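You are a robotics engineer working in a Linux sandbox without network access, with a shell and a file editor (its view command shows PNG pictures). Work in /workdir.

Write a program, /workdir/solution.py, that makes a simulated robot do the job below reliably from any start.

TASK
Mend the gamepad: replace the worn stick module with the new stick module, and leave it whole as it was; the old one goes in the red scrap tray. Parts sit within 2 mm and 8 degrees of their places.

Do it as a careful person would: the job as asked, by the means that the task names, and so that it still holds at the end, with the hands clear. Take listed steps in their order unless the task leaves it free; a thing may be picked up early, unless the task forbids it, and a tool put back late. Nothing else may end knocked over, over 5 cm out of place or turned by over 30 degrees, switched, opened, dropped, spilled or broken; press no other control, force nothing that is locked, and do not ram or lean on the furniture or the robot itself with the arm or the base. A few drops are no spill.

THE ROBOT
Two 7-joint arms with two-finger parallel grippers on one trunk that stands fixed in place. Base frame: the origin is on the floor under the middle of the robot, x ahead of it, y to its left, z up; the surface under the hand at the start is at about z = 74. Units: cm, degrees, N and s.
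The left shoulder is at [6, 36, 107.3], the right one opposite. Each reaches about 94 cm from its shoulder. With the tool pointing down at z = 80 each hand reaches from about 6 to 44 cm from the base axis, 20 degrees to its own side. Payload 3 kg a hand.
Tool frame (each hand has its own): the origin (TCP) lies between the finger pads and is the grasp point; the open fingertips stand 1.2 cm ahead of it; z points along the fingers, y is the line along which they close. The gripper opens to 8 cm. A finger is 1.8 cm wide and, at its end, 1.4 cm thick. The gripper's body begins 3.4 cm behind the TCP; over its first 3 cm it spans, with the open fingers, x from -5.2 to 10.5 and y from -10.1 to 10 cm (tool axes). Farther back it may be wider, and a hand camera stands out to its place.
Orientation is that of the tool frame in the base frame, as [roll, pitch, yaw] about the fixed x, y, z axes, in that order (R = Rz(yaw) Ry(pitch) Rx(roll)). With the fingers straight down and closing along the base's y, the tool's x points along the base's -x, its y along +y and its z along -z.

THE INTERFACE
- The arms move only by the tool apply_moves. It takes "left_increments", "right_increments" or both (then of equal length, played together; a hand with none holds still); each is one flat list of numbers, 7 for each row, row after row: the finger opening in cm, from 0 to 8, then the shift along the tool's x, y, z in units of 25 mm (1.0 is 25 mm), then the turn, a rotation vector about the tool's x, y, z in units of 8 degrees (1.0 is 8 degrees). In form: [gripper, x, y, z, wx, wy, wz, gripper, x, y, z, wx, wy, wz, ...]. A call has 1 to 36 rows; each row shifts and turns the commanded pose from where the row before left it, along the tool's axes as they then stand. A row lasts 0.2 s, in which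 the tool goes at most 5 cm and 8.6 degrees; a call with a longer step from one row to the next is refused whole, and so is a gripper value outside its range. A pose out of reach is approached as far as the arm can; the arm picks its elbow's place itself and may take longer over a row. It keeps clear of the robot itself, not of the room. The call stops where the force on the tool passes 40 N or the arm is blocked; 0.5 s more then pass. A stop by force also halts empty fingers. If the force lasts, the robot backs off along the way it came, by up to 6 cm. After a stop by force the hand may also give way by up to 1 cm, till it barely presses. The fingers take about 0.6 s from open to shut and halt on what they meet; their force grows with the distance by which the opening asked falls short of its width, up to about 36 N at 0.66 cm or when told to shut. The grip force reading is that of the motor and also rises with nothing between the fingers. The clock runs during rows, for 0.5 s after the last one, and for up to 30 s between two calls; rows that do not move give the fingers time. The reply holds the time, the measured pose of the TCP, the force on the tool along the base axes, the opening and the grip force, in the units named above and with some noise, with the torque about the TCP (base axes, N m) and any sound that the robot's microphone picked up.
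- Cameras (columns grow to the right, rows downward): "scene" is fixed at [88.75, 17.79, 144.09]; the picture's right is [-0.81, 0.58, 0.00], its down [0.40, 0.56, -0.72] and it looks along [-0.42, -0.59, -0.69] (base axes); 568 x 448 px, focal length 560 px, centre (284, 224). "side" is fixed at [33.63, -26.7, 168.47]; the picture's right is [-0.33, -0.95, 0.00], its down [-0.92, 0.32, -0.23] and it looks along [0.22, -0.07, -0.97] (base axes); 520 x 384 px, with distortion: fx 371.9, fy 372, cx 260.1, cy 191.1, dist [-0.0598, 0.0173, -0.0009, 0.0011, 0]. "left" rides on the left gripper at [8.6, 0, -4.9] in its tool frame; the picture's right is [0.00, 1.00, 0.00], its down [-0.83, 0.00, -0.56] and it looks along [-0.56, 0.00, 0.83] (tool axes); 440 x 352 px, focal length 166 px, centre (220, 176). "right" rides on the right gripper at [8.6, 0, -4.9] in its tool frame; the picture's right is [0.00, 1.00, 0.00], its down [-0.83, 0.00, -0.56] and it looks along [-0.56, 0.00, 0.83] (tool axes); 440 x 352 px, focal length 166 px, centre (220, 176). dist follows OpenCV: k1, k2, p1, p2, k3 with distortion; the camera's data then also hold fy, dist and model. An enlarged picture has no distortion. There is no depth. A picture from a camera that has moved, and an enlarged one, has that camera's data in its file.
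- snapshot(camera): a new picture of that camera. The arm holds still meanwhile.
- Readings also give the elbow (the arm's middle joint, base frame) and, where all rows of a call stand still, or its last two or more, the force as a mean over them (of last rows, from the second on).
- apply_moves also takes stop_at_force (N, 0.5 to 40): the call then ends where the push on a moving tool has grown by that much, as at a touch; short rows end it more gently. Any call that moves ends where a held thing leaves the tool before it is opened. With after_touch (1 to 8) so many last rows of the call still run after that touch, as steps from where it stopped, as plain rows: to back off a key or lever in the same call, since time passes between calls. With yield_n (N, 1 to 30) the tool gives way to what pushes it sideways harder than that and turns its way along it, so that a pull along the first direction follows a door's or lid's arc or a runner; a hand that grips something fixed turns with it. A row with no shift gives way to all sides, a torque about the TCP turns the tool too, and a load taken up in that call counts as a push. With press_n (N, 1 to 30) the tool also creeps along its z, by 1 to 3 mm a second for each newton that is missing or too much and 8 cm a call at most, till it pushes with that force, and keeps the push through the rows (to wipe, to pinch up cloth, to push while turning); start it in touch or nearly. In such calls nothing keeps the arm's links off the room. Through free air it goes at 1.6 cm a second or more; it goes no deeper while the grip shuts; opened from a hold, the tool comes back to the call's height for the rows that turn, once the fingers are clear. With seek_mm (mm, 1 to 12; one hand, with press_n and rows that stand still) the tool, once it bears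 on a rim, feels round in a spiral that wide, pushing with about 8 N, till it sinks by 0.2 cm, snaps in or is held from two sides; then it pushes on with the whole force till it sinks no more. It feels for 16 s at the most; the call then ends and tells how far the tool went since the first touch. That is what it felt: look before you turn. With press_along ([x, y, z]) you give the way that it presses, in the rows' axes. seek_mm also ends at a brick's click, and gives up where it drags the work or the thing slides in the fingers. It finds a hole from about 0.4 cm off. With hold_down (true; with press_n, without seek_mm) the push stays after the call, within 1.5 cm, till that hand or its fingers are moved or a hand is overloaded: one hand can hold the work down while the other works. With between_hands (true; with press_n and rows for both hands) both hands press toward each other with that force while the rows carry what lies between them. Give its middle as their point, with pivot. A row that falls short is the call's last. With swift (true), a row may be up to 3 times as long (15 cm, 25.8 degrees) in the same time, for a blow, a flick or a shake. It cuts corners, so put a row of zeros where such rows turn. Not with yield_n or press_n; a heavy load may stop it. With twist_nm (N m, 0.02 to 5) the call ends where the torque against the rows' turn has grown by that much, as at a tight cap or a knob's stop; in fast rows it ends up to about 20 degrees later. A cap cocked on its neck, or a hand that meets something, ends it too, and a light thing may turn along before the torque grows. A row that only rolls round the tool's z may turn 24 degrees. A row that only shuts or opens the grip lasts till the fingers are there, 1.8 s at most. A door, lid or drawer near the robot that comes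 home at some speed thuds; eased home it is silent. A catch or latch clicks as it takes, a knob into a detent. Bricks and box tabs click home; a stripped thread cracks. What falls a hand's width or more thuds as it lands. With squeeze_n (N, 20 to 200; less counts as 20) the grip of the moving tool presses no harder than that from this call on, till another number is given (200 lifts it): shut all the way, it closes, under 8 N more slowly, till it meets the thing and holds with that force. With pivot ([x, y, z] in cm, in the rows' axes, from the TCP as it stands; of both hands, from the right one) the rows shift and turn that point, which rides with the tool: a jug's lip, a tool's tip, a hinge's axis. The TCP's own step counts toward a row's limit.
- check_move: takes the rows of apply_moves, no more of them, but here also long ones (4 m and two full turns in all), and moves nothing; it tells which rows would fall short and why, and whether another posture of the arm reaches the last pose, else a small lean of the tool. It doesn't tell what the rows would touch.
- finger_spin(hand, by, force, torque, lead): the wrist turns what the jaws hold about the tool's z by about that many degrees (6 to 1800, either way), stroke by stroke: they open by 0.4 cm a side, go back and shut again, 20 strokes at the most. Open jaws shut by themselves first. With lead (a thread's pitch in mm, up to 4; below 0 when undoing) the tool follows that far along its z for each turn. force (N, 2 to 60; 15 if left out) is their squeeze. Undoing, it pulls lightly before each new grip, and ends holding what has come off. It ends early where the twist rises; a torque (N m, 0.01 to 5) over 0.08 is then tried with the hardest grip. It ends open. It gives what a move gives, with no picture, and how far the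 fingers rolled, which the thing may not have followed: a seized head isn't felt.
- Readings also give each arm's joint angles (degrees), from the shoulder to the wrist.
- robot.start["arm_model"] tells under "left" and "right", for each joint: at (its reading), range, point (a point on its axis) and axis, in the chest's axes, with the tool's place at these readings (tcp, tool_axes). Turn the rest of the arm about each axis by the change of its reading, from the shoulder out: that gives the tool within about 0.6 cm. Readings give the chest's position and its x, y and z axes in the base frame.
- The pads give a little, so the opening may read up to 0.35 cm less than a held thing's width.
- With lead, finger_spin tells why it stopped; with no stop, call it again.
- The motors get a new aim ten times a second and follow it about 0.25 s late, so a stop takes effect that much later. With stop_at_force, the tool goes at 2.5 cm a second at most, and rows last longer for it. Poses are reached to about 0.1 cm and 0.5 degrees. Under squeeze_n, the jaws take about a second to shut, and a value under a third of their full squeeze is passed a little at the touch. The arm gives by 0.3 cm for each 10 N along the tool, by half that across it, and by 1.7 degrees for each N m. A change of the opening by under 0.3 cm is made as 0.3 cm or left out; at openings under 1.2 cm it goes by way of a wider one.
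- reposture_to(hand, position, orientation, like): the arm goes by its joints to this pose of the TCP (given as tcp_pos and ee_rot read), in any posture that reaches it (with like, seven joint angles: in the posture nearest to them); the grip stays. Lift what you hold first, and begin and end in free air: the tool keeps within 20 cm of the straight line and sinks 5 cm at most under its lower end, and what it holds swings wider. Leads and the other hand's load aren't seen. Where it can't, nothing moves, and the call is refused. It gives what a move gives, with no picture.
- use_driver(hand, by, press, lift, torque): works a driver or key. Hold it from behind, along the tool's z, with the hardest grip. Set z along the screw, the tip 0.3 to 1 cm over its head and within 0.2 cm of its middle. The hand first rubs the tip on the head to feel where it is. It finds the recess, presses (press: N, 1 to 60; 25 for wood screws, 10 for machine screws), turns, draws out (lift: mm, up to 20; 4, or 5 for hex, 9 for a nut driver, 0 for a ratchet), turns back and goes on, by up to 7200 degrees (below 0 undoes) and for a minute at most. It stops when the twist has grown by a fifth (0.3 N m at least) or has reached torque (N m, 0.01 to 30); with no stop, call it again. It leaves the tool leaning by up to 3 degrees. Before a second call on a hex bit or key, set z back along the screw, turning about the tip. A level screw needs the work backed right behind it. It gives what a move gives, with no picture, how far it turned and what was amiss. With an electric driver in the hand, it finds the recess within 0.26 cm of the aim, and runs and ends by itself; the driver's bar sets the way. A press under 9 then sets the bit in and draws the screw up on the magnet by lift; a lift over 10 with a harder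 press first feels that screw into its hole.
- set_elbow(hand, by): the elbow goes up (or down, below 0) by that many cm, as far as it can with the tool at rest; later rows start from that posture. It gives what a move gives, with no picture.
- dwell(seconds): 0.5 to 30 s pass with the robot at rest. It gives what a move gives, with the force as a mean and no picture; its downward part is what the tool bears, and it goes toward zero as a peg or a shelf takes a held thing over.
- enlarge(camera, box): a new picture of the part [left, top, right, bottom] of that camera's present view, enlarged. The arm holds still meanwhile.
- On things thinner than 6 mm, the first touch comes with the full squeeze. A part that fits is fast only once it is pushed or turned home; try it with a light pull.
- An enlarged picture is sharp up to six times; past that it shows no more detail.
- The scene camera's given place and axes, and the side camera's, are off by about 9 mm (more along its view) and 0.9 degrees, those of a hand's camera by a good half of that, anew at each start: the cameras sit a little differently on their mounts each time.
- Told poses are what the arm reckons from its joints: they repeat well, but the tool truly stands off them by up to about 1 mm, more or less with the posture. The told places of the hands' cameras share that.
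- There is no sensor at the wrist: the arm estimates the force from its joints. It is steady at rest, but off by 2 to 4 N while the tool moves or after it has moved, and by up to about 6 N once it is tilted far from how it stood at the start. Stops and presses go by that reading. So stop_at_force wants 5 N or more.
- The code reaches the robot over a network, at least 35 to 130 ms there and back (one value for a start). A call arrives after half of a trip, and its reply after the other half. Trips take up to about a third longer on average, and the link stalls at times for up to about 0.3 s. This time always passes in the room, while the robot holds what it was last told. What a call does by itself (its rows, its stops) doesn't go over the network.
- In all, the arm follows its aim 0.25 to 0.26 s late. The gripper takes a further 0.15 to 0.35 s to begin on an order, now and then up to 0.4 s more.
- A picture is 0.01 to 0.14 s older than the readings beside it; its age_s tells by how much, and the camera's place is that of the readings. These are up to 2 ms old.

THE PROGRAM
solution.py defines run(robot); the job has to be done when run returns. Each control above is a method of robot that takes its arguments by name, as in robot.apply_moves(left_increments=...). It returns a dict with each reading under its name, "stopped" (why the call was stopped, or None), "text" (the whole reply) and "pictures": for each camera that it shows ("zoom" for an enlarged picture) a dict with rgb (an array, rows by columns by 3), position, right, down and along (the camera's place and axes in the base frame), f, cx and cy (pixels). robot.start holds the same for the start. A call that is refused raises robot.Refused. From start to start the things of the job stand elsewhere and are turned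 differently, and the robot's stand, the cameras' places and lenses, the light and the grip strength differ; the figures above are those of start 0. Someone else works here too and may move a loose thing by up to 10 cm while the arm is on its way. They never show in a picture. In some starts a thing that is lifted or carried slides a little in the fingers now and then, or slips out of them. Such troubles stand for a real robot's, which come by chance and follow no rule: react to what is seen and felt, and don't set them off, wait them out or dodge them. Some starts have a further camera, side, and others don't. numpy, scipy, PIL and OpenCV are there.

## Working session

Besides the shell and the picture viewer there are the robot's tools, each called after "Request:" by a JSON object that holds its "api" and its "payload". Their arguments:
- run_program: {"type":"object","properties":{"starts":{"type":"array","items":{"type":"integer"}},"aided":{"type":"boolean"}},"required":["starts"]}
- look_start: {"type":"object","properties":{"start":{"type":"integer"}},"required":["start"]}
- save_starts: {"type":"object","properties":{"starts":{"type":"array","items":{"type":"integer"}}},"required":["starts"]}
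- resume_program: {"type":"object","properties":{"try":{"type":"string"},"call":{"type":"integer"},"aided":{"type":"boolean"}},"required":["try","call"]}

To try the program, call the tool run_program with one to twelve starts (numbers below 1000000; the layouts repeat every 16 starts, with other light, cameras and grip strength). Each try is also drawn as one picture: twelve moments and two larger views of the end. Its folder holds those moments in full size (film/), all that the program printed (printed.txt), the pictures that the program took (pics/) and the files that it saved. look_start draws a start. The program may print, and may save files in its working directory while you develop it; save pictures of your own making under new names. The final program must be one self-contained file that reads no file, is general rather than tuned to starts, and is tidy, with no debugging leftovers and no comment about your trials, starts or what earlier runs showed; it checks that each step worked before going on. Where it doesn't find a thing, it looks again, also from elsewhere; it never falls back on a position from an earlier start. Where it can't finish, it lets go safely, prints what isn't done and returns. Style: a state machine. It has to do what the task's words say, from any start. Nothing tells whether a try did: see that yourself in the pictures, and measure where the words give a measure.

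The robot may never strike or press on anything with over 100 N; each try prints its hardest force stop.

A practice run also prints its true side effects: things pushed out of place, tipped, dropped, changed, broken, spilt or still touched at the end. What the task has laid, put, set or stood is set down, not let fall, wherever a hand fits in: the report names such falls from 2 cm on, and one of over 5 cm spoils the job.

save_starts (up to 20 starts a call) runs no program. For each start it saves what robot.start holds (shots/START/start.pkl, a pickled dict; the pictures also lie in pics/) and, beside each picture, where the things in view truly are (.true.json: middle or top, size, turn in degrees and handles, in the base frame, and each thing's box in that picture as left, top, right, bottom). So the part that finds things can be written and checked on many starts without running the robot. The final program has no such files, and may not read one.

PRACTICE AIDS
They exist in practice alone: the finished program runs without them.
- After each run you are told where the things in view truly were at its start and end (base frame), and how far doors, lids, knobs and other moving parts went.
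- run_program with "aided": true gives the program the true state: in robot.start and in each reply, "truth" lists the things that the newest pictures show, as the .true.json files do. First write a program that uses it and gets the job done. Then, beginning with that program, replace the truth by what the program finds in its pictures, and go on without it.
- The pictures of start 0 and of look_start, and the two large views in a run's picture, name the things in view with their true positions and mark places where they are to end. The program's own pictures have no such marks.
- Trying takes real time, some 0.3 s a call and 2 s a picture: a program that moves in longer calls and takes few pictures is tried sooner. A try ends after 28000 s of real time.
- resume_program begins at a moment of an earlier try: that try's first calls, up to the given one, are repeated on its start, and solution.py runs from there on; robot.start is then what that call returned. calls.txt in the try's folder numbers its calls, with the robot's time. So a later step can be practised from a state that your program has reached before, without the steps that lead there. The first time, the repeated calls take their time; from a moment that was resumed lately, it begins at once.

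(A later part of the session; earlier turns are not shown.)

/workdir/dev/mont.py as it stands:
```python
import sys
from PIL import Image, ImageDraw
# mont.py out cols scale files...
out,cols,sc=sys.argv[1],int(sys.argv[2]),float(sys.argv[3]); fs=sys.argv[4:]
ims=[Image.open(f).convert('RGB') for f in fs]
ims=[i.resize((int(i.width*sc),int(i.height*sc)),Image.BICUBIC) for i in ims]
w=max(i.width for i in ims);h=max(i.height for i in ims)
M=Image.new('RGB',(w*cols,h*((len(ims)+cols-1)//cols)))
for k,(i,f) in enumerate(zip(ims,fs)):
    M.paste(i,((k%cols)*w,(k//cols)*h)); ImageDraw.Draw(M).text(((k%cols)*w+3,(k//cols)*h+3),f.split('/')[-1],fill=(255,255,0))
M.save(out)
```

```bash
cd /workdir && cat dev/src/6_job.py dev/debug.py dev/build.sh
```

```text
# -------------------------------------------------------------------------------------------- job

SURVEY = ((34.0, -34.0, 116.0, 0, -15), (60.0, -36.0, 114.0, 0, -25), (52.0, -10.0, 114.0, -20, -25))
LEFT_REST = pose(30.0, 30.0, 108.0, -60.0)
HOLD_FORCE = 26.0
MOST_TROUBLES = 8


def way_to_hold(handle):
    """The poses by which the open left hand comes to rest one finger at this place on the pad."""
    return [handle @ pose(0.2 - back, -4.7, up, lean=27.0)
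            for back, up in ((13.0, 12.0), (4.0, 3.5), (0.0, 1.0), (0.0, 0.0))]


class Job(Bench):
    """The state machine. Each state returns the next one; a Trouble leads to recover."""

    def __init__(self, robot):
        super().__init__(robot)
        self.pad = make_pad()
        self.holder, self.tray = Thing("holder", HOLDER, 90), Thing("scrap tray", TRAY, 180)
        self.caps = [make_cap("right cap", STICKS[0]), make_cap("left cap", STICKS[1])]
        self.covers = [*self.caps, make_disc(), make_plate()]
        self.modules = [make_module("old module", stick) for stick in STICKS]
        self.new, self.worn = make_module("new module", STICKS[0]), None
        for part in self.covers + self.modules:
            part.snap_onto(self.pad)
        self.new.put(pose(z=0.6), self.holder, 0.4)
        self.things = [self.pad, self.holder, self.tray, self.new, *self.covers, *self.modules]
        self.survey_views = []
        self.pad_origin, self.pad_seen, self.part = None, None, None
        self.way_back = []

    def run(self):
        state, troubles = self.clear_hands, 0
        while state is not None:
            try:
                state = state()
            except Trouble as trouble:
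                troubles += 1
                print(f"{state.__name__}: {trouble}")
                if state == self.give_up:
                    break
                state = self.recover if troubles < MOST_TROUBLES else self.give_up
        for item in self.undone():
            print("not done:", item)

    def undone(self):
        items = [] if self.worn and self.worn.host is self.tray else ["the worn module is not in the tray"]
        return items + [f"the {part.name} is not on the pad"
                        for part in (self.new, *self.covers) if not part.fast]

    # Getting to know the place

    def clear_hands(self):
        x, y, _ = self.left.pose[:3, 3]
        self.left.move(pose(min(x, 45.0), y + 3.0, 110.0))
        self.left.move(LEFT_REST)
        self.left.set_opening(8.0)
        self.right.move(pose(38.0, -33.0, 107.0))
        self.right.set_opening(8.0)
        return self.survey

    def survey(self):
        self.survey_views = []
        for vantage in SURVEY:
            self.right.move(camera_at(*vantage))
            self.right.straighten()
            self.survey_views.append(self.wide_view())
        self.map_table()
        return self.feel_table

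    def map_table(self):
        self.eye.learn_wood(self.survey_views, self.table)
        xs, ys = np.arange(20.0, 95.0, 1 / 3), np.arange(-70.0, 15.0, 1 / 3)
        for thing in (self.pad, self.holder, self.tray):
            scores, yaws = self.eye.search(thing, self.survey_views, xs, ys, self.table)
            if scores.max() < 0.15:
                raise Trouble(f"the {thing.name} does not show")
            self.propose(thing, scores, yaws, xs, ys)
        self.room = Room(self.survey_views, self.lying(), self.table)

    def feel_table(self):
        hand, probe, tip = self.right, Thing("probe", DISC, 0), Grasp(pose(z=FINGERTIP), 0.0)
        middle = pose(self.room.edge + 18.0, self.room.wall + 26.0, self.table)
        spot = next((spot for spot in self.spots(probe, middle, (0,), 4.0, 4.0)
                     if self.spare_room(probe, tip, spot) > 0.5), None)
        if spot is None:
            raise Trouble("there is no bare spot on the table")
        hand.set_opening(0.0)
        self.travel(hand, raised(spot, FINGERTIP + 5.0))
        felt = hand.slide(raised(spot, FINGERTIP + 0.6), 0.3, stop_at_force=GUARD)
        if not felt and not hand.touch(raised(spot, FINGERTIP - 4.0), 0.07):
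            raise Trouble("the table was not felt")
        self.table = hand.pose[2, 3] - FINGERTIP
        hand.move(raised(hand.pose, 4.0))
        self.map_table()
        return self.calibrate

    def calibrate(self):
        """Finds the camera's place on its mount from views of the pad, first far and then near."""
        hand, views = self.right, []
        hand.set_opening(8.0)
        cloud = hand.cloud()
        for height, yaw in ((30.0, 0), (30.0, 70), (24.0, 140), (15.0, 110), (12.0, 70), (15.0, 10)):
            above = [pose(*self.pad.pose[:2, 3], self.table + height + lift, yaw) @ pose(ahead)
                     for lift in (0.0, 5.0, 10.0) for ahead in (4.0, 0.0, 8.0, -4.0)]
            vantage = next((at for at in above if hand.reaches(at, 1.0)
                            and self.clearance(cloud, [at])[0] > 3.0), None)
            if vantage is None:
                continue
            self.travel(hand, vantage)
            views.append(self.close_view(self.pad.solids(), 2.5 if len(views) < 2 else 1.2))
            self.pad.put(self.eye.fit(self.pad, views, reach=1.2, calibrate=True)[0])
        if len(views) < 4 or not all(self.eye.fit(self.pad, [view], (0, 0, 0, 0, 0, 0.01), reach=0.1)[1]
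                                     .get(self.covers[-1], 0.0) > 0.8 for view in views):
            self.eye.mount = np.zeros(6)
            raise Trouble("the views of the pad do not agree")
        self.pad_origin = self.pad.pose
        self.map_table()
        self.pad.put(self.pad_origin)
        return self.choose

    # Deciding

    def choose(self):
        self.look_over()
        self.follow_pad()
        pad, due = self.pad, self.due()
        self.part = next((part for part in pad.riders if not part.fast), None)
        if self.part is not None:
            return self.take_up
        if self.worn is None or self.worn.fast:
            self.part = next((part for part in self.covers if part.fast), self.worn)
            if self.part is None:
                return self.tell_worn
            return self.take_off if self.workable(pad.pose, 0.0) else self.move_pad
        if self.worn.host is not self.tray:
            self.part = self.worn
            return self.take_up
        if due is not None:
            self.part = due
            return self.take_up if self.workable(pad.pose, 0.0) else self.move_pad
        if apart(pad.pose, self.pad_origin) > 2.0 or abs(turn_between(pad.pose, self.pad_origin)[2]) > 10.0:
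            return self.return_pad
        return self.inspect

    def due(self):
        """The part that is to be fitted next, once the worn module is in the tray."""
        if self.worn is None or self.worn.host is not self.tray:
            return None
        return next((part for part in (self.new, *self.covers[::-1]) if not part.fast), None)

    def workable(self, place, spare):
        """Whether the hands have room for all that is still to be done, with the pad in this place."""
        pad, old = self.pad, [self.worn] if self.worn else self.modules
        for part in [part for part in self.covers + old if part.fast and old[0].fast]:
            if self.spare_room(pad, part.off_grasp, place @ part.home) < spare / 2:
                return False
            if part.tight:
                way = way_to_hold(place @ part.hold)
                gaps = self.clearance(underside(hand_solids(8.0)), way, [pad]) - [1.0, 0.4]
                if not (-128.0 < yaw_of(place) < -82.0 and place[0, 3] > 42.0 + spare
                        and self.left.reaches(way[-1], 2.0 + spare) and gaps.min() > spare / 2):
                    return False
        return all(self.spare_room(pad, part.grasps[0], place @ part.home) > spare / 2
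                   for part in self.covers)

    # Moving the pad

    def follow_pad(self):
        """If someone else has moved the pad, the place that it goes back to moves along."""
        if self.pad_seen is not None:
            self.pad_origin = self.pad.pose @ inverse(self.pad_seen) @ self.pad_origin
        self.pad_seen = self.pad.pose

    def move_pad(self):
        yaw = np.clip(yaw_of(self.pad.pose), -120.0, -92.0)
        for spare, gap in ((2.0, 3.5), (1.0, 1.5)):
            for place in self.spots(self.pad, self.pad.pose, {yaw, -92.0, -106.0, -120.0}, 1.5, gap):
                if self.workable(place, spare):
                    self.carry_pad(place)
                    return self.choose
        raise Trouble("there is no place where both hands get at the pad")

    def return_pad(self):
        places = self.spots(self.pad, self.pad_origin, [yaw_of(self.pad_origin)], 0.3, 0.7)
        if not places:
            raise Trouble("there is no place to put the pad back")
        self.pad_origin = places[0]
        self.carry_pad(places[0])
        return self.choose

    def carry_pad(self, place):
        grasp = self.best_grasp(self.pad, [self.pad.pose, place])
        self.approach(self.pad, grasp)
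        self.follow_pad()
        self.grip(self.pad, grasp)
        self.take(self.pad)
        self.pad_seen = None
        self.right.move(raised(self.right.pose, 0.8), 0.3)
        self.set_down(place)
        self.look(self.pad)

    # Taking apart

    def tell_worn(self):
        """The worn module is the one that is not green like the new one."""
        view, _ = self.approach(self.pad, self.pad.grasps[0])
        green, rim = view.votes()["green"], cylinder("green", 0.9, 1.4, 1.4).points[:32]
        rim[:, :2] *= 0.88 / np.abs(rim[:, :2]).max(1, keepdims=True)
        shares = [ndimage.map_coordinates(green, view.project(apply(part.pose, rim)).T[::-1], order=1).mean()
                  for part in self.modules]
        if np.ptp(shares) < 0.5:
            raise Trouble("the two modules look alike")
        self.worn = self.modules[int(np.argmin(shares))]
        self.worn.name, self.worn.shape = "worn module", module("brown")
        self.new.home = self.worn.home
        return self.choose

    def hold_pad(self, handle):
        hand = self.left
        far, near, over, hold = way_to_hold(handle)
        for goal, step, options in ((far, 3.5, {}), (near, 2.0, {}), (over, 0.4, {"stop_at_force": GUARD})):
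            self.way_back.append(hand.pose)
            hand.move(goal, step, **options)
        self.way_back.append(over)
        if not hand.touch(raised(hold, -0.9), 0.1):
            raise Trouble("the left hand found no handle")
        hand.press(HOLD_FORCE, 7, hold_down=True)

    def release_pad(self):
        while self.way_back:
            self.left.move(self.way_back[-1], 0.5 if len(self.way_back) > 3 else 3.5)
            self.way_back.pop()
        self.left.straighten()

    def take_off(self):
        hand, part = self.right, self.part
        self.approach(part, part.off_grasp)
        self.link.sound = None
        self.grip(part, part.off_grasp)
        if part.tight:
            self.hold_pad(self.pad.pose @ part.hold)
        gripped = hand.pose
        hand.slide(raised(gripped, 0.9 if part.tight else 0.4), 0.1)
        if self.link.sound == "pop":
            hand.move(raised(gripped, 1.0), 0.2)
        if self.link.sound != "pop":
            hand.touch(gripped)
            part.tight = True
            raise Trouble(f"the {part.name} did not come off")
        part.fast = False
        part.put(inverse(gripped) @ part.pose, hand)
        self.release_pad()
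        hand.move(raised(gripped, part.entry + 0.8), 0.25)
        return self.scrap if part is self.worn else self.park

    def park(self):
        """Sets the load down on a free spot from which it can be taken for fitting."""
        hand, load = self.right, self.right.load
        self.check_load()
        seat, yaws = load.seat, [wrapped(yaw_of(self.pad.pose) + turn) for turn in (0, -45, -90, 45)]
        for margin, gap, keep_workable in ((3.5, 3.5, True), (1.5, 2.6, True), (1.5, 2.6, False)):
            for spot in self.spots(load, load.pose, yaws, margin, gap):
                if all(self.spare_room(load, grasp, spot) > 0.3 and hand.reaches(spot @ grasp.at, 3.0)
                       for grasp in (self.grasp, load.grasps[0])):
                    load.put(spot)
                    suits = not keep_workable or self.workable(self.pad.pose, 0.0)
                    load.put(seat, hand)
                    if suits:
                        self.set_down(spot)
                        self.look(load)
                        return self.choose
        raise Trouble(f"there is no free spot for the {load.name}")

    def scrap(self):
        hand, worn = self.right, self.worn

        def inside(turn):
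            return pose(*self.tray.pose[:2, 3], self.table + 0.4, yaw_of(worn.pose) + turn)

        turn = max(ANY_TURN, key=lambda turn: min(
            self.clearance(hand.cloud(), [raised(inside(turn) @ inverse(worn.seat), 2.0)])[0], 2.5)
            - abs(turn) / 360 + 9 * hand.reaches(inside(turn) @ inverse(worn.seat)))
        self.travel(hand, raised(inside(turn) @ inverse(worn.seat), 3.0))
        self.look(self.tray)
        if not self.holds():
            raise Trouble("the worn module is no longer in the fingers")
        self.set_down(inside(0))
        worn.put(inverse(self.tray.pose) @ worn.pose, self.tray)
        return self.choose

    # Putting together

    def take_up(self):
        hand, part = self.right, self.part
        grasp = self.best_grasp(part, [part.pose])
        self.approach(part, grasp)
        self.grip(part, grasp)
        self.take(part)
        hand.move(raised(hand.pose, 1.2), 0.3)
        if part is self.worn:
            return self.scrap
        return self.fit if part is self.due() and grasp is part.grasps[0] else self.park

    def fit(self):
        hand, pad, part = self.right, self.pad, self.part

        def seated(rise):
            return raised(pad.pose @ part.home @ inverse(part.seat), rise)

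        above = part.entry + 0.8
        if part.shape is PLATE:
            peeks = [seated(above) @ pose(*offset) for offset in ((8.0, 0.0), (0.0, 7.0), (0.0, -7.0))]
            self.travel(hand, max(peeks, key=lambda peek: min(self.clearance(hand.cloud(), [peek])[0], 1.5)))
        else:
            self.travel(hand, seated(above))
        self.look(pad)
        self.travel(hand, seated(above))
        if not self.check_load():
            raise Trouble(f"the {part.name} has shifted in the fingers")
        hand.move(seated(part.entry + 0.4), 0.5)
        hand.settle(seated(part.entry + 0.4))
        self.link.sound = None
        hand.touch(seated(-0.05))
        if hand.pose[2, 3] > seated(0.35)[2, 3]:
            hand.press(8.0, 3, seek_mm=3.0)
        if hand.pose[2, 3] > seated(0.35)[2, 3]:
            raise Trouble(f"the {part.name} did not find its seat")
        for force in (18.0, 30.0):
            if self.link.sound != "snap":
                hand.press(force, 8)
        if self.link.sound != "snap":
            raise Trouble(f"the {part.name} did not snap in")
        part.snap_onto(pad)
        self.let_go()
        self.look(pad)
        return self.choose

    # Ending

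    def inspect(self):
        return None

    def recover(self):
        hand, load = self.right, self.right.load
        self.release_pad()
        if self.pad_origin is None:
            hand.move(raised(hand.pose, max(0.0, self.table + 25.0 - hand.pose[2, 3])))
            return self.clear_hands
        if load and self.holds():
            hand.move(raised(hand.pose, 2.0), 0.3)
            return self.scrap if load is self.worn else self.park
        if load:
            load.put(pose(*load.pose[:2, 3], self.table, yaw_of(load.pose)))
        elif self.part and self.part.host is self.pad and self.link.sound == "pop":
            self.part.fast = False
        self.link.sound = None
        if hand.opening == 0.0:
            hand.set_opening(self.grasp.opening)
        if hand.pose[2, 3] < self.table + 8.0:
            hand.move(raised(hand.pose, HOVER), 1.0)
        hand.straighten()
        return self.choose

    def give_up(self):
        return None


def run(robot):
    Job(robot).run()


# ---- debug tail
import time as _t
np.set_printoptions(precision=2,suppress=True,linewidth=220)
_S=dict(n=0,job=None,elbow=99,truth=None,calls=0)
def _p(T): return '(%.2f %.2f %.2f y%.1f t%.1f)'%(*T[:3,3],yaw_of(T),np.degrees(np.arccos(min(1,T[2,2]))))
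_F=open('log.txt','w',buffering=1); _print=print
def _log(*a): _print('  ',*a,file=_F)
def print(*a):
    _print(*a,file=_F)
    if not str(a[0]).startswith('>'): _print('#%d'%_S['calls'],' '.join(map(str,a))[:160])
_TN={'gamepad':('gamepad shell',(0,-2.0)),'faceplate':('faceplate',(0,0)),'holder':('pink parts',(0,0)),'scrap tray':('red scrap',(0,0)),'right cap':('thumb cap',(0,0)),'left cap':('thumb cap',(0,0)),'direction disc':('direction',(0,0)),'new module':('stick module',(0,0)),'worn module':('worn stick',(0,0))}
def _true(thing,T):
    if not _S['truth']: return ''
    n,o=_TN[thing.name]; mid={'faceplate':.62,'direction disc':.44}.get(thing.name,1.4 if 'module' in thing.name else .85)
    p=apply(T,[*o,mid]); c=[t for t in _S['truth'] if t['name'].startswith(n) and t.get('centre')]
    if not c: return 'T-'
    t=min(c,key=lambda t:np.linalg.norm(np.array(t['centre'])-p)); e=np.array(t['centre'])-p
    return 'T%s y%s t%s'%(e.round(1)[:3 if isinstance(thing.host,Hand) else 2],t.get('yaw'),t.get('tilt'))
_call=Link.call
def _call2(self,control,**k):
    r=_call(self,control,**k); j=_S['job']; _S['calls']+=1
    if r.get('truth'): _S['truth']=r['truth']
    if j and j.room is not None: _S['elbow']=min(_S['elbow'],self.readings['right_elbow'][1]-j.room.wall)
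    if control=='apply_moves':
        side='left' if 'left_increments' in k else 'right'
        h=[l for l in r['text'].split('\n') if not l.startswith(('left_','right_','chest','clock','left j','right j','stops so'))]
        hard=[l for l in h if l.startswith('hardest')]; h=[l for l in h if not l.startswith('hardest')]
        if hard and hard!=_S.get('hard'): _S['hard']=hard; print('HARD',hard[0])
        if VERBOSE>1 or ((h or 'press_n' in k) and VERBOSE):
            _log('#%d'%_S['calls'],side[0],r[side+'_tcp_pos'],r[side+'_ee_rot'],'F',r[side+'_force'],'w',r[side+'_width'],'E',np.round(r[side+'_elbow']).astype(int),np.round(r[side+'_joint angles']).astype(int) if VERBOSE>1 else '',{a:b for a,b in k.items() if a in('press_n','seek_mm')},' | '.join(h).replace('the force on the tool changed by as much as was asked','TOUCH').split('; the commanded')[0][:230])
    return r
Link.call=_call2
_fit=Eye.fit
def _fit2(self,thing,views,*a,**k):
    T0=thing.pose; T,sup=_fit(self,thing,views,*a,**k)
    if k.get('reach')==0.1: return T,sup
    _S['n']+=1; v=views[-1]; im=cv2.resize(np.clip(v.rgb*1.25,0,255).astype('u1'),None,fx=2,fy=2,interpolation=cv2.INTER_CUBIC)
    try:
        P,N,C,O=v.outline(thing.solids(T),k.get('others',())); sp=v.project(P); sc=v.focal/v.in_camera(P)[:,2]
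        sh,cl=v.edges(sp,N,C,max(2.5,0.09*sc.mean()))
        for p,a,b in zip(sp,np.abs(sh/sc),cl): cv2.circle(im,(int(round(2*p[0]+.5)),int(round(2*p[1]+.5))),1,(255,0,0) if b<=0.4 else (255,255,0) if a>0.07 else (0,255,0),-1)
    except Exception as e: pass
    cv2.imwrite('f%03d_%s.jpg'%(_S['n'],thing.name.replace(' ','_')),im[...,::-1])
    d=inverse(T0)@T
    if VERBOSE: _log('f%d'%_S['n'],'HAND' if isinstance(thing.host,Hand) else 'fit',thing.name,_p(T),'d',d[:3,3],turn_between(T0,T).round(1),' '.join('%s %.2f'%(getattr(o,'name',o)[:5],s) for o,s in sup.items()),_true(thing,T),self.mount if k.get('calibrate') else '')
    return T,sup
Eye.fit=_fit2
def _wrap(name):
    f=getattr(Job,name)
    def g(self):
        _S['job']=self
        if name not in('survey','feel_table'): _save(self,name)
        if name!='choose' or VERBOSE: print('>',name,self.part.name if self.part else '','#%d'%_S['calls'],'t%.0f'%self.link.readings['clock'],'elb %.0f'%_S['elbow'])
        return f(self)
    g.__name__=name; setattr(Job,name,g)
for _n in 'survey feel_table calibrate choose move_pad return_pad tell_worn take_off park scrap take_up fit inspect recover give_up'.split(): _wrap(_n)

import pickle as _pk, sys as _sys, types as _ty, os as _os
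_CONST=dict(SHELL=SHELL,PLATE=PLATE,DISC=DISC,CAP=CAP,HOLDER=HOLDER,TRAY=TRAY)
_G=globals()
def _reg():
    m=_ty.ModuleType(Job.__module__); m.__dict__.update(_G); _sys.modules[Job.__module__]=m
def _save(job,name):
    if not CKPT: return
    class P(_pk.Pickler):
        def persistent_id(s,o):
            if o is job.link.robot: return 'robot'
            if o is job.survey_views and name!='calibrate': return 'empty'
            if o is job.link.readings: return 'readings'
            for k,v in _CONST.items():
                if o is v: return k
    _reg()
    import gzip
    with gzip.open('ck_%03d.pkl'%_S['calls'],'wb',compresslevel=1) as f: P(f).dump((job,name,_S['n']))
def _load(robot,path):
    class U(_pk.Unpickler):
        def persistent_load(s,k): return robot if k=='robot' else [] if k=='empty' else dict(robot.start) if k=='readings' else _CONST[k]
    _reg(); import gzip
    job,name,_S['n']=U(gzip.open(path,'rb')).load(); _S['calls']=int(path[-7:-4]); _S['job']=job
    return job,name
def truth(job,*names):
    r=job.link.call('snapshot',camera='scene')
    for t in r.get('truth',[]):
        if any(n in t['name'] for n in names): print('     T',t['name'],t.get('centre'),t.get('yaw'),t.get('tilt'),t.get('foot_top_z'))
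def run(robot):
    if RESUME:
        job,name=_load(robot,RESUME)
        if 'experiment' in _G: return experiment(job)
        job.clear_hands=getattr(job,name); job.run()
    else: Job(robot).run()
    _print('end; elbow gap %.0f; cpu %.0f'%(_S['elbow'],_t.process_time()))
#!/bin/bash
# build.sh [verbosity|final] [checkpoint] [experiment file]
cd /workdir; cat dev/src/[0-9]*.py > solution.py
if [ "$1" != final ]; then echo "VERBOSE=${1:-1}; RESUME='${2:+/workdir/$2}'; CKPT=${CKPT:-1}" >> solution.py; cat dev/debug.py $3 >> solution.py; fi
python -c "import ast;ast.parse(open('solution.py').read())"
```

```bash
cd /workdir && ls runs | tail -20 && cat runs/039_start14/log.txt | cut -c1-220 | tail -120
```

```text
034_start6
035_start2
036_start2
037_start1
038_start1
038_start2
038_start3
038_start4
038_start5
038_start6
039_start10
039_start11
039_start12
039_start13
039_start14
039_start15
039_start6
039_start7
039_start8
039_start9
> take_off direction disc #128 t192 elb 21
   f15 fit gamepad (54.82 -38.86 74.04 y-105.7 t0.0) d [ 0.   -0.07  0.  ] [0.  0.  0.1] direc 0.72 gamep 0.40 facep 0.98 all 0.88 T[0.1 0. ] y-105.0 t0 
   #145 l [46.21, -32.9, 77.5] [179.5, 27.4, 107.0] F [-0.5, -0.5, 2.3] w 8.0 E [ 22   9 116]  {} stopped in row 17 (left hand): TOUCH
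   #146 l [46.19, -32.93, 77.35] [177.6, 27.7, 106.5] F [-9.1, 8.2, 25.7] w 7.9 E [ 22   9 116]  {'press_n': 26.0} 
   #147 r [56.58, -34.42, 79.6] [179.6, 20.9, -64.0] F [0.7, 1.9, -0.3] w 2.29 E [ 27 -38 132]  {} heard: pop
> park direction disc #155 t239 elb 21
   f16 HAND direction disc (56.69 -34.47 78.64 y-105.6 t0.2) d [ 0.05 -0.03 -0.01] [-0.1 -0.   0. ] direc 0.98 all 0.98 T[0.  0.1 0. ] y-105.0 t0 
   f17 fit direction disc (65.67 -36.04 74.04 y-105.5 t0.0) d [ 0.07 -0.03  0.  ] [0. 0. 0.] direc 0.96 all 0.96 T[0. 0.] y-105.0 t0 
> choose direction disc #162 t249 elb 20
> take_off faceplate #166 t255 elb 20
   f18 fit gamepad (54.76 -38.96 74.04 y-105.4 t0.0) d [ 0.11 -0.03  0.  ] [0.  0.  0.3] gamep 0.33 facep 1.00 all 0.89 T[0.1 0. ] y-105.0 t0 
   #180 l [46.58, -31.75, 77.6] [179.4, 27.0, 74.4] F [1.1, -0.7, 0.1] w 8.0 E [ 23  10 116]  {} stopped in row 16 (left hand): TOUCH
   #181 l [46.64, -31.79, 77.38] [177.1, 27.5, 73.9] F [-10.8, 11.5, 26.3] w 7.81 E [ 23   9 116]  {'press_n': 26.0} 
   #182 r [54.48, -39.73, 78.69] [179.9, 19.8, -105.4] F [-0.8, 0.2, -1.2] w 5.36 E [ 26 -39 133]  {} heard: pop
> park faceplate #191 t302 elb 19
   f19 HAND faceplate (54.77 -38.95 79.09 y-105.6 t0.4) d [-0.01 -0.02  0.  ] [-0.1 -0.3 -0.2] facep 0.82 all 0.82 T[ 0.  0. -0.] y-105.0 t0 
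   f20 HAND faceplate (54.78 -38.92 79.08 y-105.6 t0.3) d [-0.04 -0.02 -0.01] [-0.1 -0.3 -0.2] facep 0.82 all 0.82 T[0. 0. 0.] y-105.0 t0 
   f21 HAND faceplate (54.78 -38.92 79.08 y-105.6 t0.3) d [ 0.12 -0.02  0.46] [-0.1 -0.3 -0.2] facep 0.82 all 0.82 T[0. 0. 0.] y-105.0 t0 
   f22 HAND faceplate (54.78 -38.92 79.08 y-105.6 t0.3) d [-0.44 -0.02  0.35] [-0.1 -0.3 -0.2] facep 0.82 all 0.82 T[0. 0. 0.] y-105.0 t0 
   f23 HAND faceplate (54.78 -38.92 79.08 y-105.6 t0.3) d [ 0.49 -0.02  0.01] [-0.1 -0.3 -0.2] facep 0.82 all 0.82 T[0. 0. 0.] y-105.0 t0 
   f24 fit faceplate (71.25 -40.40 74.04 y-105.7 t0.0) d [-0.01  0.03  0.  ] [ 0.   0.  -0.2] facep 0.90 all 0.90 T[ 0. -0.] y-105.0 t0 
> choose faceplate #198 t314 elb 19
> tell_worn  #202 t320 elb 19
   f25 fit gamepad (54.79 -38.84 74.04 y-105.9 t0.0) d [-0.12 -0.    0.  ] [ 0.   0.  -0.5] old m 0.96 old m 0.04 gamep 0.99 all 0.81 T[ 0.  -0.1] y-105.0 t0 
> choose  #206 t326 elb 19
> take_off worn module #210 t331 elb 19
   f26 fit gamepad (54.74 -38.93 74.04 y-105.9 t0.0) d [ 0.1  -0.03  0.  ] [ 0.   0.  -0.1] old m 0.71 worn  0.45 gamep 0.83 all 0.74 T[ 0.1 -0. ] y-105.0 t0 
   #224 l [43.57, -20.79, 89.81] [-179.7, 27.1, 103.1] F [-0.6, -0.2, -0.4] w 8.0 E [ 21  19 131]  {} heard: pop
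   #227 l [46.44, -33.46, 77.58] [179.4, 27.3, 103.3] F [-0.6, 0.5, 2.3] w 8.0 E [ 24  10 115]  {} stopped in row 16 (left hand): TOUCH
   #228 l [46.47, -33.53, 77.45] [178.0, 27.4, 103.0] F [-6.6, 8.4, 24.9] w 7.94 E [ 23   9 115]  {'press_n': 26.0} 
> scrap worn module #237 t379 elb 19
   f27 fit scrap tray (56.31 -23.07 74.04 y-21.8 t0.0) d [-0.13  0.23  0.  ] [0.  0.  2.2] scrap 0.51 all 0.51 T[ 0.1 -0.1] y-21.0 t0 
   f28 fit scrap tray (56.30 -23.08 74.04 y-21.8 t0.0) d [-0.53  0.34  0.  ] [ 0.   0.  -3.8] scrap 0.52 all 0.52 T[ 0.1 -0.1] y-21.0 t0 
   f29 fit scrap tray (50.31 -12.03 74.04 y23.8 t0.0) d [-0.22 -0.02  0.  ] [ 0.   0.  -0.2] scrap 0.00 all 0.00 T[  6.1 -11.2] y-21.0 t0 
   f30 fit scrap tray (72.89 -21.55 74.04 y-114.0 t0.0) d [-0.    0.05  0.  ] [ 0.  0. -0.] all 0.00 T[-16.5  -1.7] y-21.0 t0 
   f31 fit scrap tray (73.14 -20.71 74.04 y-114.0 t0.0) d [-0.   -0.03  0.  ] [0. 0. 0.] scrap 0.00 all 0.00 T[-16.7  -2.5] y-21.0 t0 
   f32 fit scrap tray (56.31 -23.22 74.04 y-22.2 t0.0) d [0.29 0.03 0.  ] [0.  0.  1.8] scrap 0.56 all 0.56 T[0.1 0. ] y-21.0 t0 
scrap: the scrap tray has been moved
> recover worn module #249 t386 elb 19
> scrap worn module #250 t388 elb 19
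   f33 fit scrap tray (56.32 -23.20 74.04 y-23.1 t0.0) d [-0.    0.02  0.  ] [ 0.   0.  -0.8] scrap 0.52 all 0.52 T[ 0.1 -0. ] y-21.0 t0 
   f34 fit scrap tray (56.31 -23.20 74.04 y-23.0 t0.0) d [-0.49  0.31  0.  ] [ 0.  0. -5.] scrap 0.53 all 0.53 T[ 0.1 -0. ] y-21.0 t0 
   f35 fit scrap tray (50.31 -11.95 74.04 y23.9 t0.0) d [-0.21 -0.01  0.  ] [ 0.   0.  -0.1] scrap 0.00 all 0.00 T[  6.1 -11.2] y-21.0 t0 
   f36 fit scrap tray (72.39 -22.26 74.04 y66.0 t0.0) d [0.04 0.07 0.  ] [0. 0. 0.] scrap 0.00 all 0.00 T[-16.   -0.9] y-21.0 t0 
   f37 fit scrap tray (74.11 -18.29 74.04 y66.1 t0.0) d [0.01 0.07 0.  ] [0.  0.  0.1] scrap 0.00 all 0.00 T[-17.7  -4.9] y-21.0 t0 
   f38 fit scrap tray (56.32 -23.22 74.04 y-22.3 t0.0) d [ 0.39 -0.    0.  ] [0.  0.  1.7] scrap 0.57 all 0.57 T[0.1 0. ] y-21.0 t0 
scrap: the scrap tray has been moved
> recover worn module #261 t394 elb 19
> scrap worn module #262 t396 elb 19
   f39 fit scrap tray (56.29 -23.07 74.04 y-22.1 t0.0) d [-0.09  0.12  0.  ] [0.  0.  0.2] scrap 0.52 all 0.52 T[ 0.1 -0.1] y-21.0 t0 
   f40 fit scrap tray (56.29 -23.07 74.04 y-22.0 t0.0) d [-0.5   0.23  0.  ] [ 0.  0. -4.] scrap 0.52 all 0.52 T[ 0.1 -0.1] y-21.0 t0 
   f41 fit scrap tray (50.25 -11.75 74.04 y24.0 t0.0) d [-0.06 -0.    0.  ] [ 0.  0. -0.] scrap 0.00 all 0.00 T[  6.1 -11.4] y-21.0 t0 
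   f42 fit scrap tray (72.63 -21.58 74.04 y66.0 t0.0) d [0.   0.01 0.  ] [ 0.  0. -0.] scrap 0.00 all 0.00 T[-16.2  -1.6] y-21.0 t0 
   f43 fit scrap tray (73.75 -18.99 74.04 y66.0 t0.0) d [-0.    0.02  0.  ] [0. 0. 0.] scrap 0.00 all 0.00 T[-17.4  -4.2] y-21.0 t0 
   f44 fit scrap tray (56.31 -23.23 74.04 y-22.1 t0.0) d [ 0.11 -0.06  0.  ] [0.  0.  1.9] scrap 0.60 all 0.60 T[0.1 0. ] y-21.0 t0 
scrap: the scrap tray has been moved
> recover worn module #273 t402 elb 19
> scrap worn module #274 t405 elb 19
   f45 fit scrap tray (56.31 -23.12 74.04 y-22.2 t0.0) d [-0.04  0.1   0.  ] [ 0.   0.  -0.1] scrap 0.55 all 0.55 T[ 0.1 -0.1] y-21.0 t0 
   f46 fit scrap tray (56.31 -23.16 74.04 y-22.6 t0.0) d [-0.51  0.36  0.  ] [ 0.   0.  -4.6] scrap 0.47 all 0.47 T[ 0.1 -0. ] y-21.0 t0 
   f47 fit scrap tray (52.79 -12.88 74.04 y19.2 t0.0) d [ 1.7 -1.8  0. ] [ 0.   0.  -4.8] scrap 0.09 all 0.09 T[  3.6 -10.3] y-21.0 t0 
   f48 fit scrap tray (72.59 -22.03 74.04 y66.1 t0.0) d [0.   0.05 0.  ] [0.  0.  0.1] scrap 0.00 all 0.00 T[-16.2  -1.2] y-21.0 t0 
   f49 fit scrap tray (74.31 -18.54 74.04 y66.0 t0.0) d [-0.01 -0.16  0.  ] [ 0.  0. -0.] scrap 0.00 all 0.00 T[-17.9  -4.7] y-21.0 t0 
   f50 fit scrap tray (56.30 -23.25 74.04 y-22.1 t0.0) d [ 0.38 -0.04  0.  ] [0.  0.  1.9] scrap 0.53 all 0.53 T[0.1 0. ] y-21.0 t0 
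   f51 fit scrap tray (56.23 -23.44 74.04 y-21.8 t0.0) d [ 1.05 -0.37  0.  ] [0.  0.  8.2] scrap 0.50 all 0.50 T[0.2 0.2] y-21.0 t0 
   f52 fit scrap tray (57.73 -23.07 74.04 y67.2 t0.0) d [ 0.36 -0.01  0.  ] [0.  0.  1.2] scrap 0.25 all 0.25 T[-1.3 -0.1] y-21.0 t0 
scrap: the scrap tray is not where it was
> recover worn module #287 t411 elb 19
> scrap worn module #288 t414 elb 19
   f53 fit scrap tray (56.30 -23.12 74.04 y-22.3 t0.0) d [-0.05  0.09  0.  ] [ 0.   0.  -0.1] scrap 0.53 all 0.53 T[ 0.1 -0.1] y-21.0 t0 
   f54 fit scrap tray (56.30 -23.13 74.04 y-22.3 t0.0) d [-0.53  0.38  0.  ] [ 0.   0.  -4.3] scrap 0.52 all 0.52 T[ 0.1 -0.1] y-21.0 t0 
   f55 fit scrap tray (50.31 -11.93 74.04 y29.8 t0.0) d [-0.21  0.04  0.  ] [ 0.   0.  -0.2] scrap 0.00 all 0.00 T[  6.1 -11.3] y-21.0 t0 
   f56 fit scrap tray (72.04 -22.45 74.04 y66.0 t0.0) d [-0.01  0.07  0.  ] [ 0.  0. -0.] all 0.00 T[-15.6  -0.8] y-21.0 t0 
   f57 fit scrap tray (72.43 -21.73 74.04 y66.0 t0.0) d [-0.01  0.    0.  ] [0. 0. 0.] all 0.00 T[-16.   -1.5] y-21.0 t0 
   f58 fit scrap tray (56.31 -23.29 74.04 y-22.0 t0.0) d [ 0.31 -0.03  0.  ] [0. 0. 2.] scrap 0.51 all 0.51 T[0.1 0.1] y-21.0 t0 
   f59 fit scrap tray (57.04 -22.76 74.04 y68.2 t0.0) d [0.19 0.3  0.  ] [0.  0.  2.2] scrap 0.47 all 0.47 T[-0.6 -0.4] y-21.0 t0 
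   f60 fit scrap tray (56.36 -22.49 74.04 y67.5 t0.0) d [ 0.15 -1.2   0.  ] [ 0.   0.  -4.5] scrap 0.45 all 0.45 T[ 0.  -0.7] y-21.0 t0 
scrap: the scrap tray is not where it was
> recover worn module #301 t420 elb 19
> scrap worn module #302 t422 elb 19
   f61 fit scrap tray (56.33 -23.02 74.04 y-22.0 t0.0) d [-0.06  0.2   0.  ] [0.  0.  0.1] scrap 0.50 all 0.50 T[ 0.1 -0.2] y-21.0 t0 
   f62 fit scrap tray (56.29 -23.13 74.04 y-22.6 t0.0) d [-0.54  0.38  0.  ] [ 0.   0.  -4.6] scrap 0.52 all 0.52 T[ 0.1 -0.1] y-21.0 t0 
   f63 fit scrap tray (49.29 -8.68 74.04 y22.5 t0.0) d [0.12 3.28 0.  ] [ 0.   0.  -1.5] scrap 0.16 all 0.12 T[  7.1 -14.5] y-21.0 t0 
   f64 fit scrap tray (72.54 -22.36 74.04 y66.2 t0.0) d [ 0.01 -0.1   0.  ] [0.  0.  0.2] all 0.00 T[-16.1  -0.8] y-21.0 t0 
   f65 fit scrap tray (73.65 -19.77 74.04 y66.0 t0.0) d [-0.01 -0.09  0.  ] [ 0.  0. -0.] scrap 0.00 all 0.00 T[-17.3  -3.4] y-21.0 t0 
   f66 fit scrap tray (56.30 -23.21 74.04 y-21.9 t0.0) d [ 0.54 -0.07  0.  ] [0.  0.  2.1] scrap 0.58 all 0.58 T[0.1 0. ] y-21.0 t0 
scrap: the scrap tray has been moved
> recover worn module #313 t428 elb 19
> scrap worn module #314 t431 elb 19
   f67 fit scrap tray (56.31 -23.14 74.04 y-22.6 t0.0) d [-0.02  0.07  0.  ] [ 0.   0.  -0.8] scrap 0.57 all 0.57 T[ 0.1 -0.1] y-21.0 t0 
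> choose worn module #321 t441 elb 19
> take_up new module #325 t448 elb 19
   f68 fit holder (62.94 -11.97 74.04 y-93.7 t0.0) d [-0.36 -0.06  0.  ] [ 0.   0.  -3.7] new m 0.95 holde 0.93 all 0.94 T[ 0.1 -0. ] y-93.0 t0 
> park new module #337 t465 elb 19
   f69 HAND new module (62.87 -11.87 75.84 y-94.1 t0.6) d [-0.09 -0.04  0.02] [-0.2  0.6 -0.4] new m 0.94 all 0.94 T[ 0.  -0.1 -0. ] y-94.0 t0 
   f70 fit new module (55.35 -11.96 74.04 y-106.5 t0.0) d [ 0.12 -0.02  0.  ] [ 0.   0.  -0.8] new m 1.00 all 1.00 T[0.  0.1] y-106.0 t0 
> choose new module #344 t474 elb 19
> take_up new module #348 t480 elb 19
   f71 fit new module (55.40 -11.91 74.04 y-106.3 t0.0) d [-0.06  0.04  0.  ] [0.  0.  0.3] new m 1.00 all 1.00 T[-0.  0.] y-106.0 t0 
> fit new module #361 t499 elb 19
   f72 fit gamepad (54.70 -38.93 74.04 y-105.9 t0.0) d [ 0.01 -0.04  0.  ] [0.  0.  0.1] old m 1.00 gamep 0.98 all 0.99 T[ 0. -0.] y-105.0 t0 
   f73 HAND new module (54.31 -36.92 77.04 y-105.8 t0.4) d [ 0.02 -0.06 -0.  ] [-0.1 -0.1 -0.1] new m 0.98 all 0.98 T[-0.  0. -0.] y-106.0 t0 
   #373 r [54.34, -36.86, 78.35] [179.8, -0.1, -105.9] F [-1.7, 0.6, 0.0] w 1.89 E [ 26 -35 133]  {} stopped in row 6 (right hand): TOUCH
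   #374 r [54.31, -36.88, 77.62] [-180.0, -0.1, -105.5] F [0.7, 0.7, -1.2] w 1.89 E [ 26 -35 133]  {'press_n': 8.0, 'seek_mm': 3.0} the right tool went since the first touch: [-0.02, -0.02, -0.52] | heard: snap | stopped
   f74 fit gamepad (54.65 -38.94 74.04 y-106.6 t0.0) d [ 0.02 -0.04  0.  ] [ 0.   0.  -0.8] new m 0.60 old m 0.97 gamep 0.96 all 0.90 T[ 0.1 -0. ] y-106.0 t0 
> choose new module #377 t531 elb 19
> take_up faceplate #381 t537 elb 19
   f75 fit faceplate (71.20 -41.24 74.04 y-116.4 t0.0) d [0.82 0.18 0.  ] [  0.    0.  -10.6] facep 0.05 all 0.05 T[3.8 4.6] y-105.0 t0 
   f76 fit faceplate (74.22 -39.34 74.04 y-105.5 t0.0) d [-0.73  0.3   0.  ] [0.  0.  2.5] facep 0.37 all 0.37 T[0.8 2.7] y-105.0 t0 
   f77 fit faceplate (76.11 -35.61 74.04 y-106.0 t0.0) d [-0.26 -0.17  0.  ] [0. 0. 2.] facep 0.75 all 0.75 T[-0.   0.1] y-105.0 t0 
take_up: the faceplate has been moved
> recover faceplate #388 t546 elb 19
> choose faceplate #389 t548 elb 19
> take_up faceplate #393 t554 elb 19
take_up: the hand has no room at the faceplate
> give_up faceplate #393 t554 elb 19
not done: the right cap is not on the pad
not done: the left cap is not on the pad
not done: the direction disc is not on the pad
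not done: the faceplate is not on the pad
```

```bash
cd /workdir && cat dev/ck.py dev/t8.py dev/t9.py dev/ed.py; ls runs/039_start14 | head -100
```

```text
import glob,os,sys
os.chdir('/workdir')
src=''.join(open(f).read() for f in sorted(glob.glob('dev/src/[0-9]*.py')))
os.makedirs('/tmp/ckw',exist_ok=True); os.chdir('/tmp/ckw')
exec(src+"VERBOSE=0; RESUME=''; CKPT=0\n"+open('/workdir/dev/debug.py').read().replace("_sys.modules[Job.__module__]=m","_sys.modules[Job.__module__]=m; _sys.modules['solution']=m"))
os.chdir('/workdir'); print=_print
import pickle as pk,gzip
class FakeRobot:
    start=pk.load(open('shots/0/start.pkl','rb'))
def load(path):
    class U(pk.Unpickler):
        def persistent_load(s,k): return FakeRobot if k=='robot' else [] if k=='empty' else dict(FakeRobot.start) if k=='readings' else _CONST[k]
        def find_class(s,m,n): return globals()[n] if n in ('Job','Link','Hand','Eye','Room','Thing','Part','Solid','Grasp','View') else super().find_class(m,n)
    return U(gzip.open(path,'rb')).load()[0]
def draw(job,marks=(),k=8):
    h=np.minimum(job.room.height,28); im=np.zeros((*h.shape,3),'u1'); im[:]=(255-h*7)[...,None]; im[job.room.bare>0]=(200,235,255)
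    im=cv2.resize(im,None,fx=k*CELL,fy=k*CELL,interpolation=cv2.INTER_NEAREST)
    def px(p): p=np.atleast_2d(p); return np.c_[(p[:,1]-GRID_Y[0])*k,(p[:,0]-GRID_X[0])*k].astype(np.int32)
    for t in job.lying():
        for s in t.solids(): cv2.polylines(im,[px(s.points[:32])],True,(0,0,0),1)
    for p,c in marks: cv2.circle(im,tuple(int(v) for v in px(p)[0]),2,c,-1)
    for x in range(20,100,10): cv2.line(im,(0,int((x-GRID_X[0])*k)),(12,int((x-GRID_X[0])*k)),(0,0,255))
    im=im[::-1,::-1][int(10*k):int(83*k),int(20*k):int(100*k)].copy()
    return im
exec(open('/workdir/dev/ck.py').read())
ims=[]
for path in sys.argv[1:]:
    job=load(path); pad=job.pad; marks=[]
    print(path,'wall',job.room.wall,'edge',job.room.edge)
    for place in job.spots(pad,pad.pose,[-92.],1.5,1.5):
        why=(0,160,0)
        for part in job.covers+job.modules:
            if job.spare_room(pad,part.off_grasp,place@part.home)<.5: why=(255,0,0)
        if why==(0,160,0):
          for part in job.covers+job.modules:
            if part.tight:
                way=way_to_hold(place@part.hold); g=job.clearance(underside(hand_solids(8.0)),way,[pad])-[1,.4]
                if not job.left.reaches(way[-1],3) or place[0,3]<43: why=(0,0,255); break
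                if g[0]<.5: why=(255,0,255)
                elif g[1]<.5 and why==(0,160,0): why=(0,200,255)
        marks.append((place[:3,3],why))
    ims.append(draw(job,marks,7))
cv2.imwrite('dev/v.png',np.vstack([np.hstack(ims[i:i+2]) for i in range(0,len(ims),2)]))
exec(open('/workdir/dev/ck.py').read())
import re
ims=[]
for d in sorted(glob.glob('runs/038*')+glob.glob('runs/039*'),key=lambda s:int(s.split('start')[1])):
    n=int(re.search(r'> calibrate +#(\d+)',open(d+'/log.txt').read()).group(1))
    job=load(d+'/ck_%03d.pkl'%n); v=job.survey_views[0]; e=job.room.edge
    xs=np.arange(15,55,.5); w=v.from_above(v.votes()['wood'],xs,np.arange(-51.0,-46.0,0.5),job.table).mean(1)
    c=log_colours(v.from_above(v.rgb,xs,np.arange(-51.0,-46.0,0.5),job.table)).mean(1)-job.eye.wood
    i=int((e-15)/.5)
    print(d[5:],e,''.join(str(int((a+1)*4.99)) for a in w),c[i-5],c[i+4])
    ims.append(cv2.resize((v.votes()['wood']*127+127).astype('u1'),None,fx=.7,fy=.7))
cv2.imwrite('dev/v.png',np.vstack([np.hstack(ims[i:i+4]) for i in range(0,16,4)]))
M='dev/src/1_models.py'; V='dev/src/2_vision.py'; R='dev/src/3_room.py'; H='dev/src/4_hands.py'; B='dev/src/5_bench.py'; J='dev/src/6_job.py'; D='dev/debug.py'
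def sub(f,old,new):
    s=open(f).read(); assert s.count(old)==1,(f,old,s.count(old)); open(f,'w').write(s.replace(old,new))
def between(f,a,b,new):
    s=open(f).read(); i=s.index(a); j=s.index(b,i) if b else len(s); open(f,'w').write(s[:i]+new+s[j:])
calls.txt
ck_016.pkl
ck_038.pkl
ck_042.pkl
ck_064.pkl
ck_070.pkl
ck_087.pkl
ck_094.pkl
ck_100.pkl
ck_116.pkl
ck_123.pkl
ck_128.pkl
ck_155.pkl
ck_162.pkl
ck_166.pkl
ck_191.pkl
ck_198.pkl
ck_202.pkl
ck_206.pkl
ck_210.pkl
ck_237.pkl
ck_249.pkl
ck_250.pkl
ck_261.pkl
ck_262.pkl
ck_273.pkl
ck_274.pkl
ck_287.pkl
ck_288.pkl
ck_301.pkl
ck_302.pkl
ck_313.pkl
ck_314.pkl
ck_321.pkl
ck_325.pkl
ck_337.pkl
ck_344.pkl
ck_348.pkl
ck_361.pkl
ck_377.pkl
ck_381.pkl
ck_388.pkl
ck_389.pkl
ck_393.pkl
f001_gamepad.jpg
f002_gamepad.jpg
f003_gamepad.jpg
f004_gamepad.jpg
f005_gamepad.jpg
f006_gamepad.jpg
f007_gamepad.jpg
f008_gamepad.jpg
f009_gamepad.jpg
f010_right_cap.jpg
f011_right_cap.jpg
f012_gamepad.jpg
f013_left_cap.jpg
f014_left_cap.jpg
f015_gamepad.jpg
f016_direction_disc.jpg
f017_direction_disc.jpg
f018_gamepad.jpg
f019_faceplate.jpg
f020_faceplate.jpg
f021_faceplate.jpg
f022_faceplate.jpg
f023_faceplate.jpg
f024_faceplate.jpg
f025_gamepad.jpg
f026_gamepad.jpg
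f027_scrap_tray.jpg
f028_scrap_tray.jpg
f029_scrap_tray.jpg
f030_scrap_tray.jpg
f031_scrap_tray.jpg
f032_scrap_tray.jpg
f033_scrap_tray.jpg
f034_scrap_tray.jpg
f035_scrap_tray.jpg
f036_scrap_tray.jpg
f037_scrap_tray.jpg
f038_scrap_tray.jpg
f039_scrap_tray.jpg
f040_scrap_tray.jpg
f041_scrap_tray.jpg
f042_scrap_tray.jpg
f043_scrap_tray.jpg
f044_scrap_tray.jpg
f045_scrap_tray.jpg
f046_scrap_tray.jpg
f047_scrap_tray.jpg
f048_scrap_tray.jpg
f049_scrap_tray.jpg
f050_scrap_tray.jpg
f051_scrap_tray.jpg
f052_scrap_tray.jpg
f053_scrap_tray.jpg
f054_scrap_tray.jpg
f055_scrap_tray.jpg
f056_scrap_tray.jpg
```

```bash
cd /workdir && python dev/mont.py dev/v.png 2 0.7 runs/039_start14/f027_scrap_tray.jpg runs/039_start14/f032_scrap_tray.jpg runs/039_start14/f077_faceplate.jpg runs/039_start14/f024_faceplate.jpg
```

```text
(no output)
```

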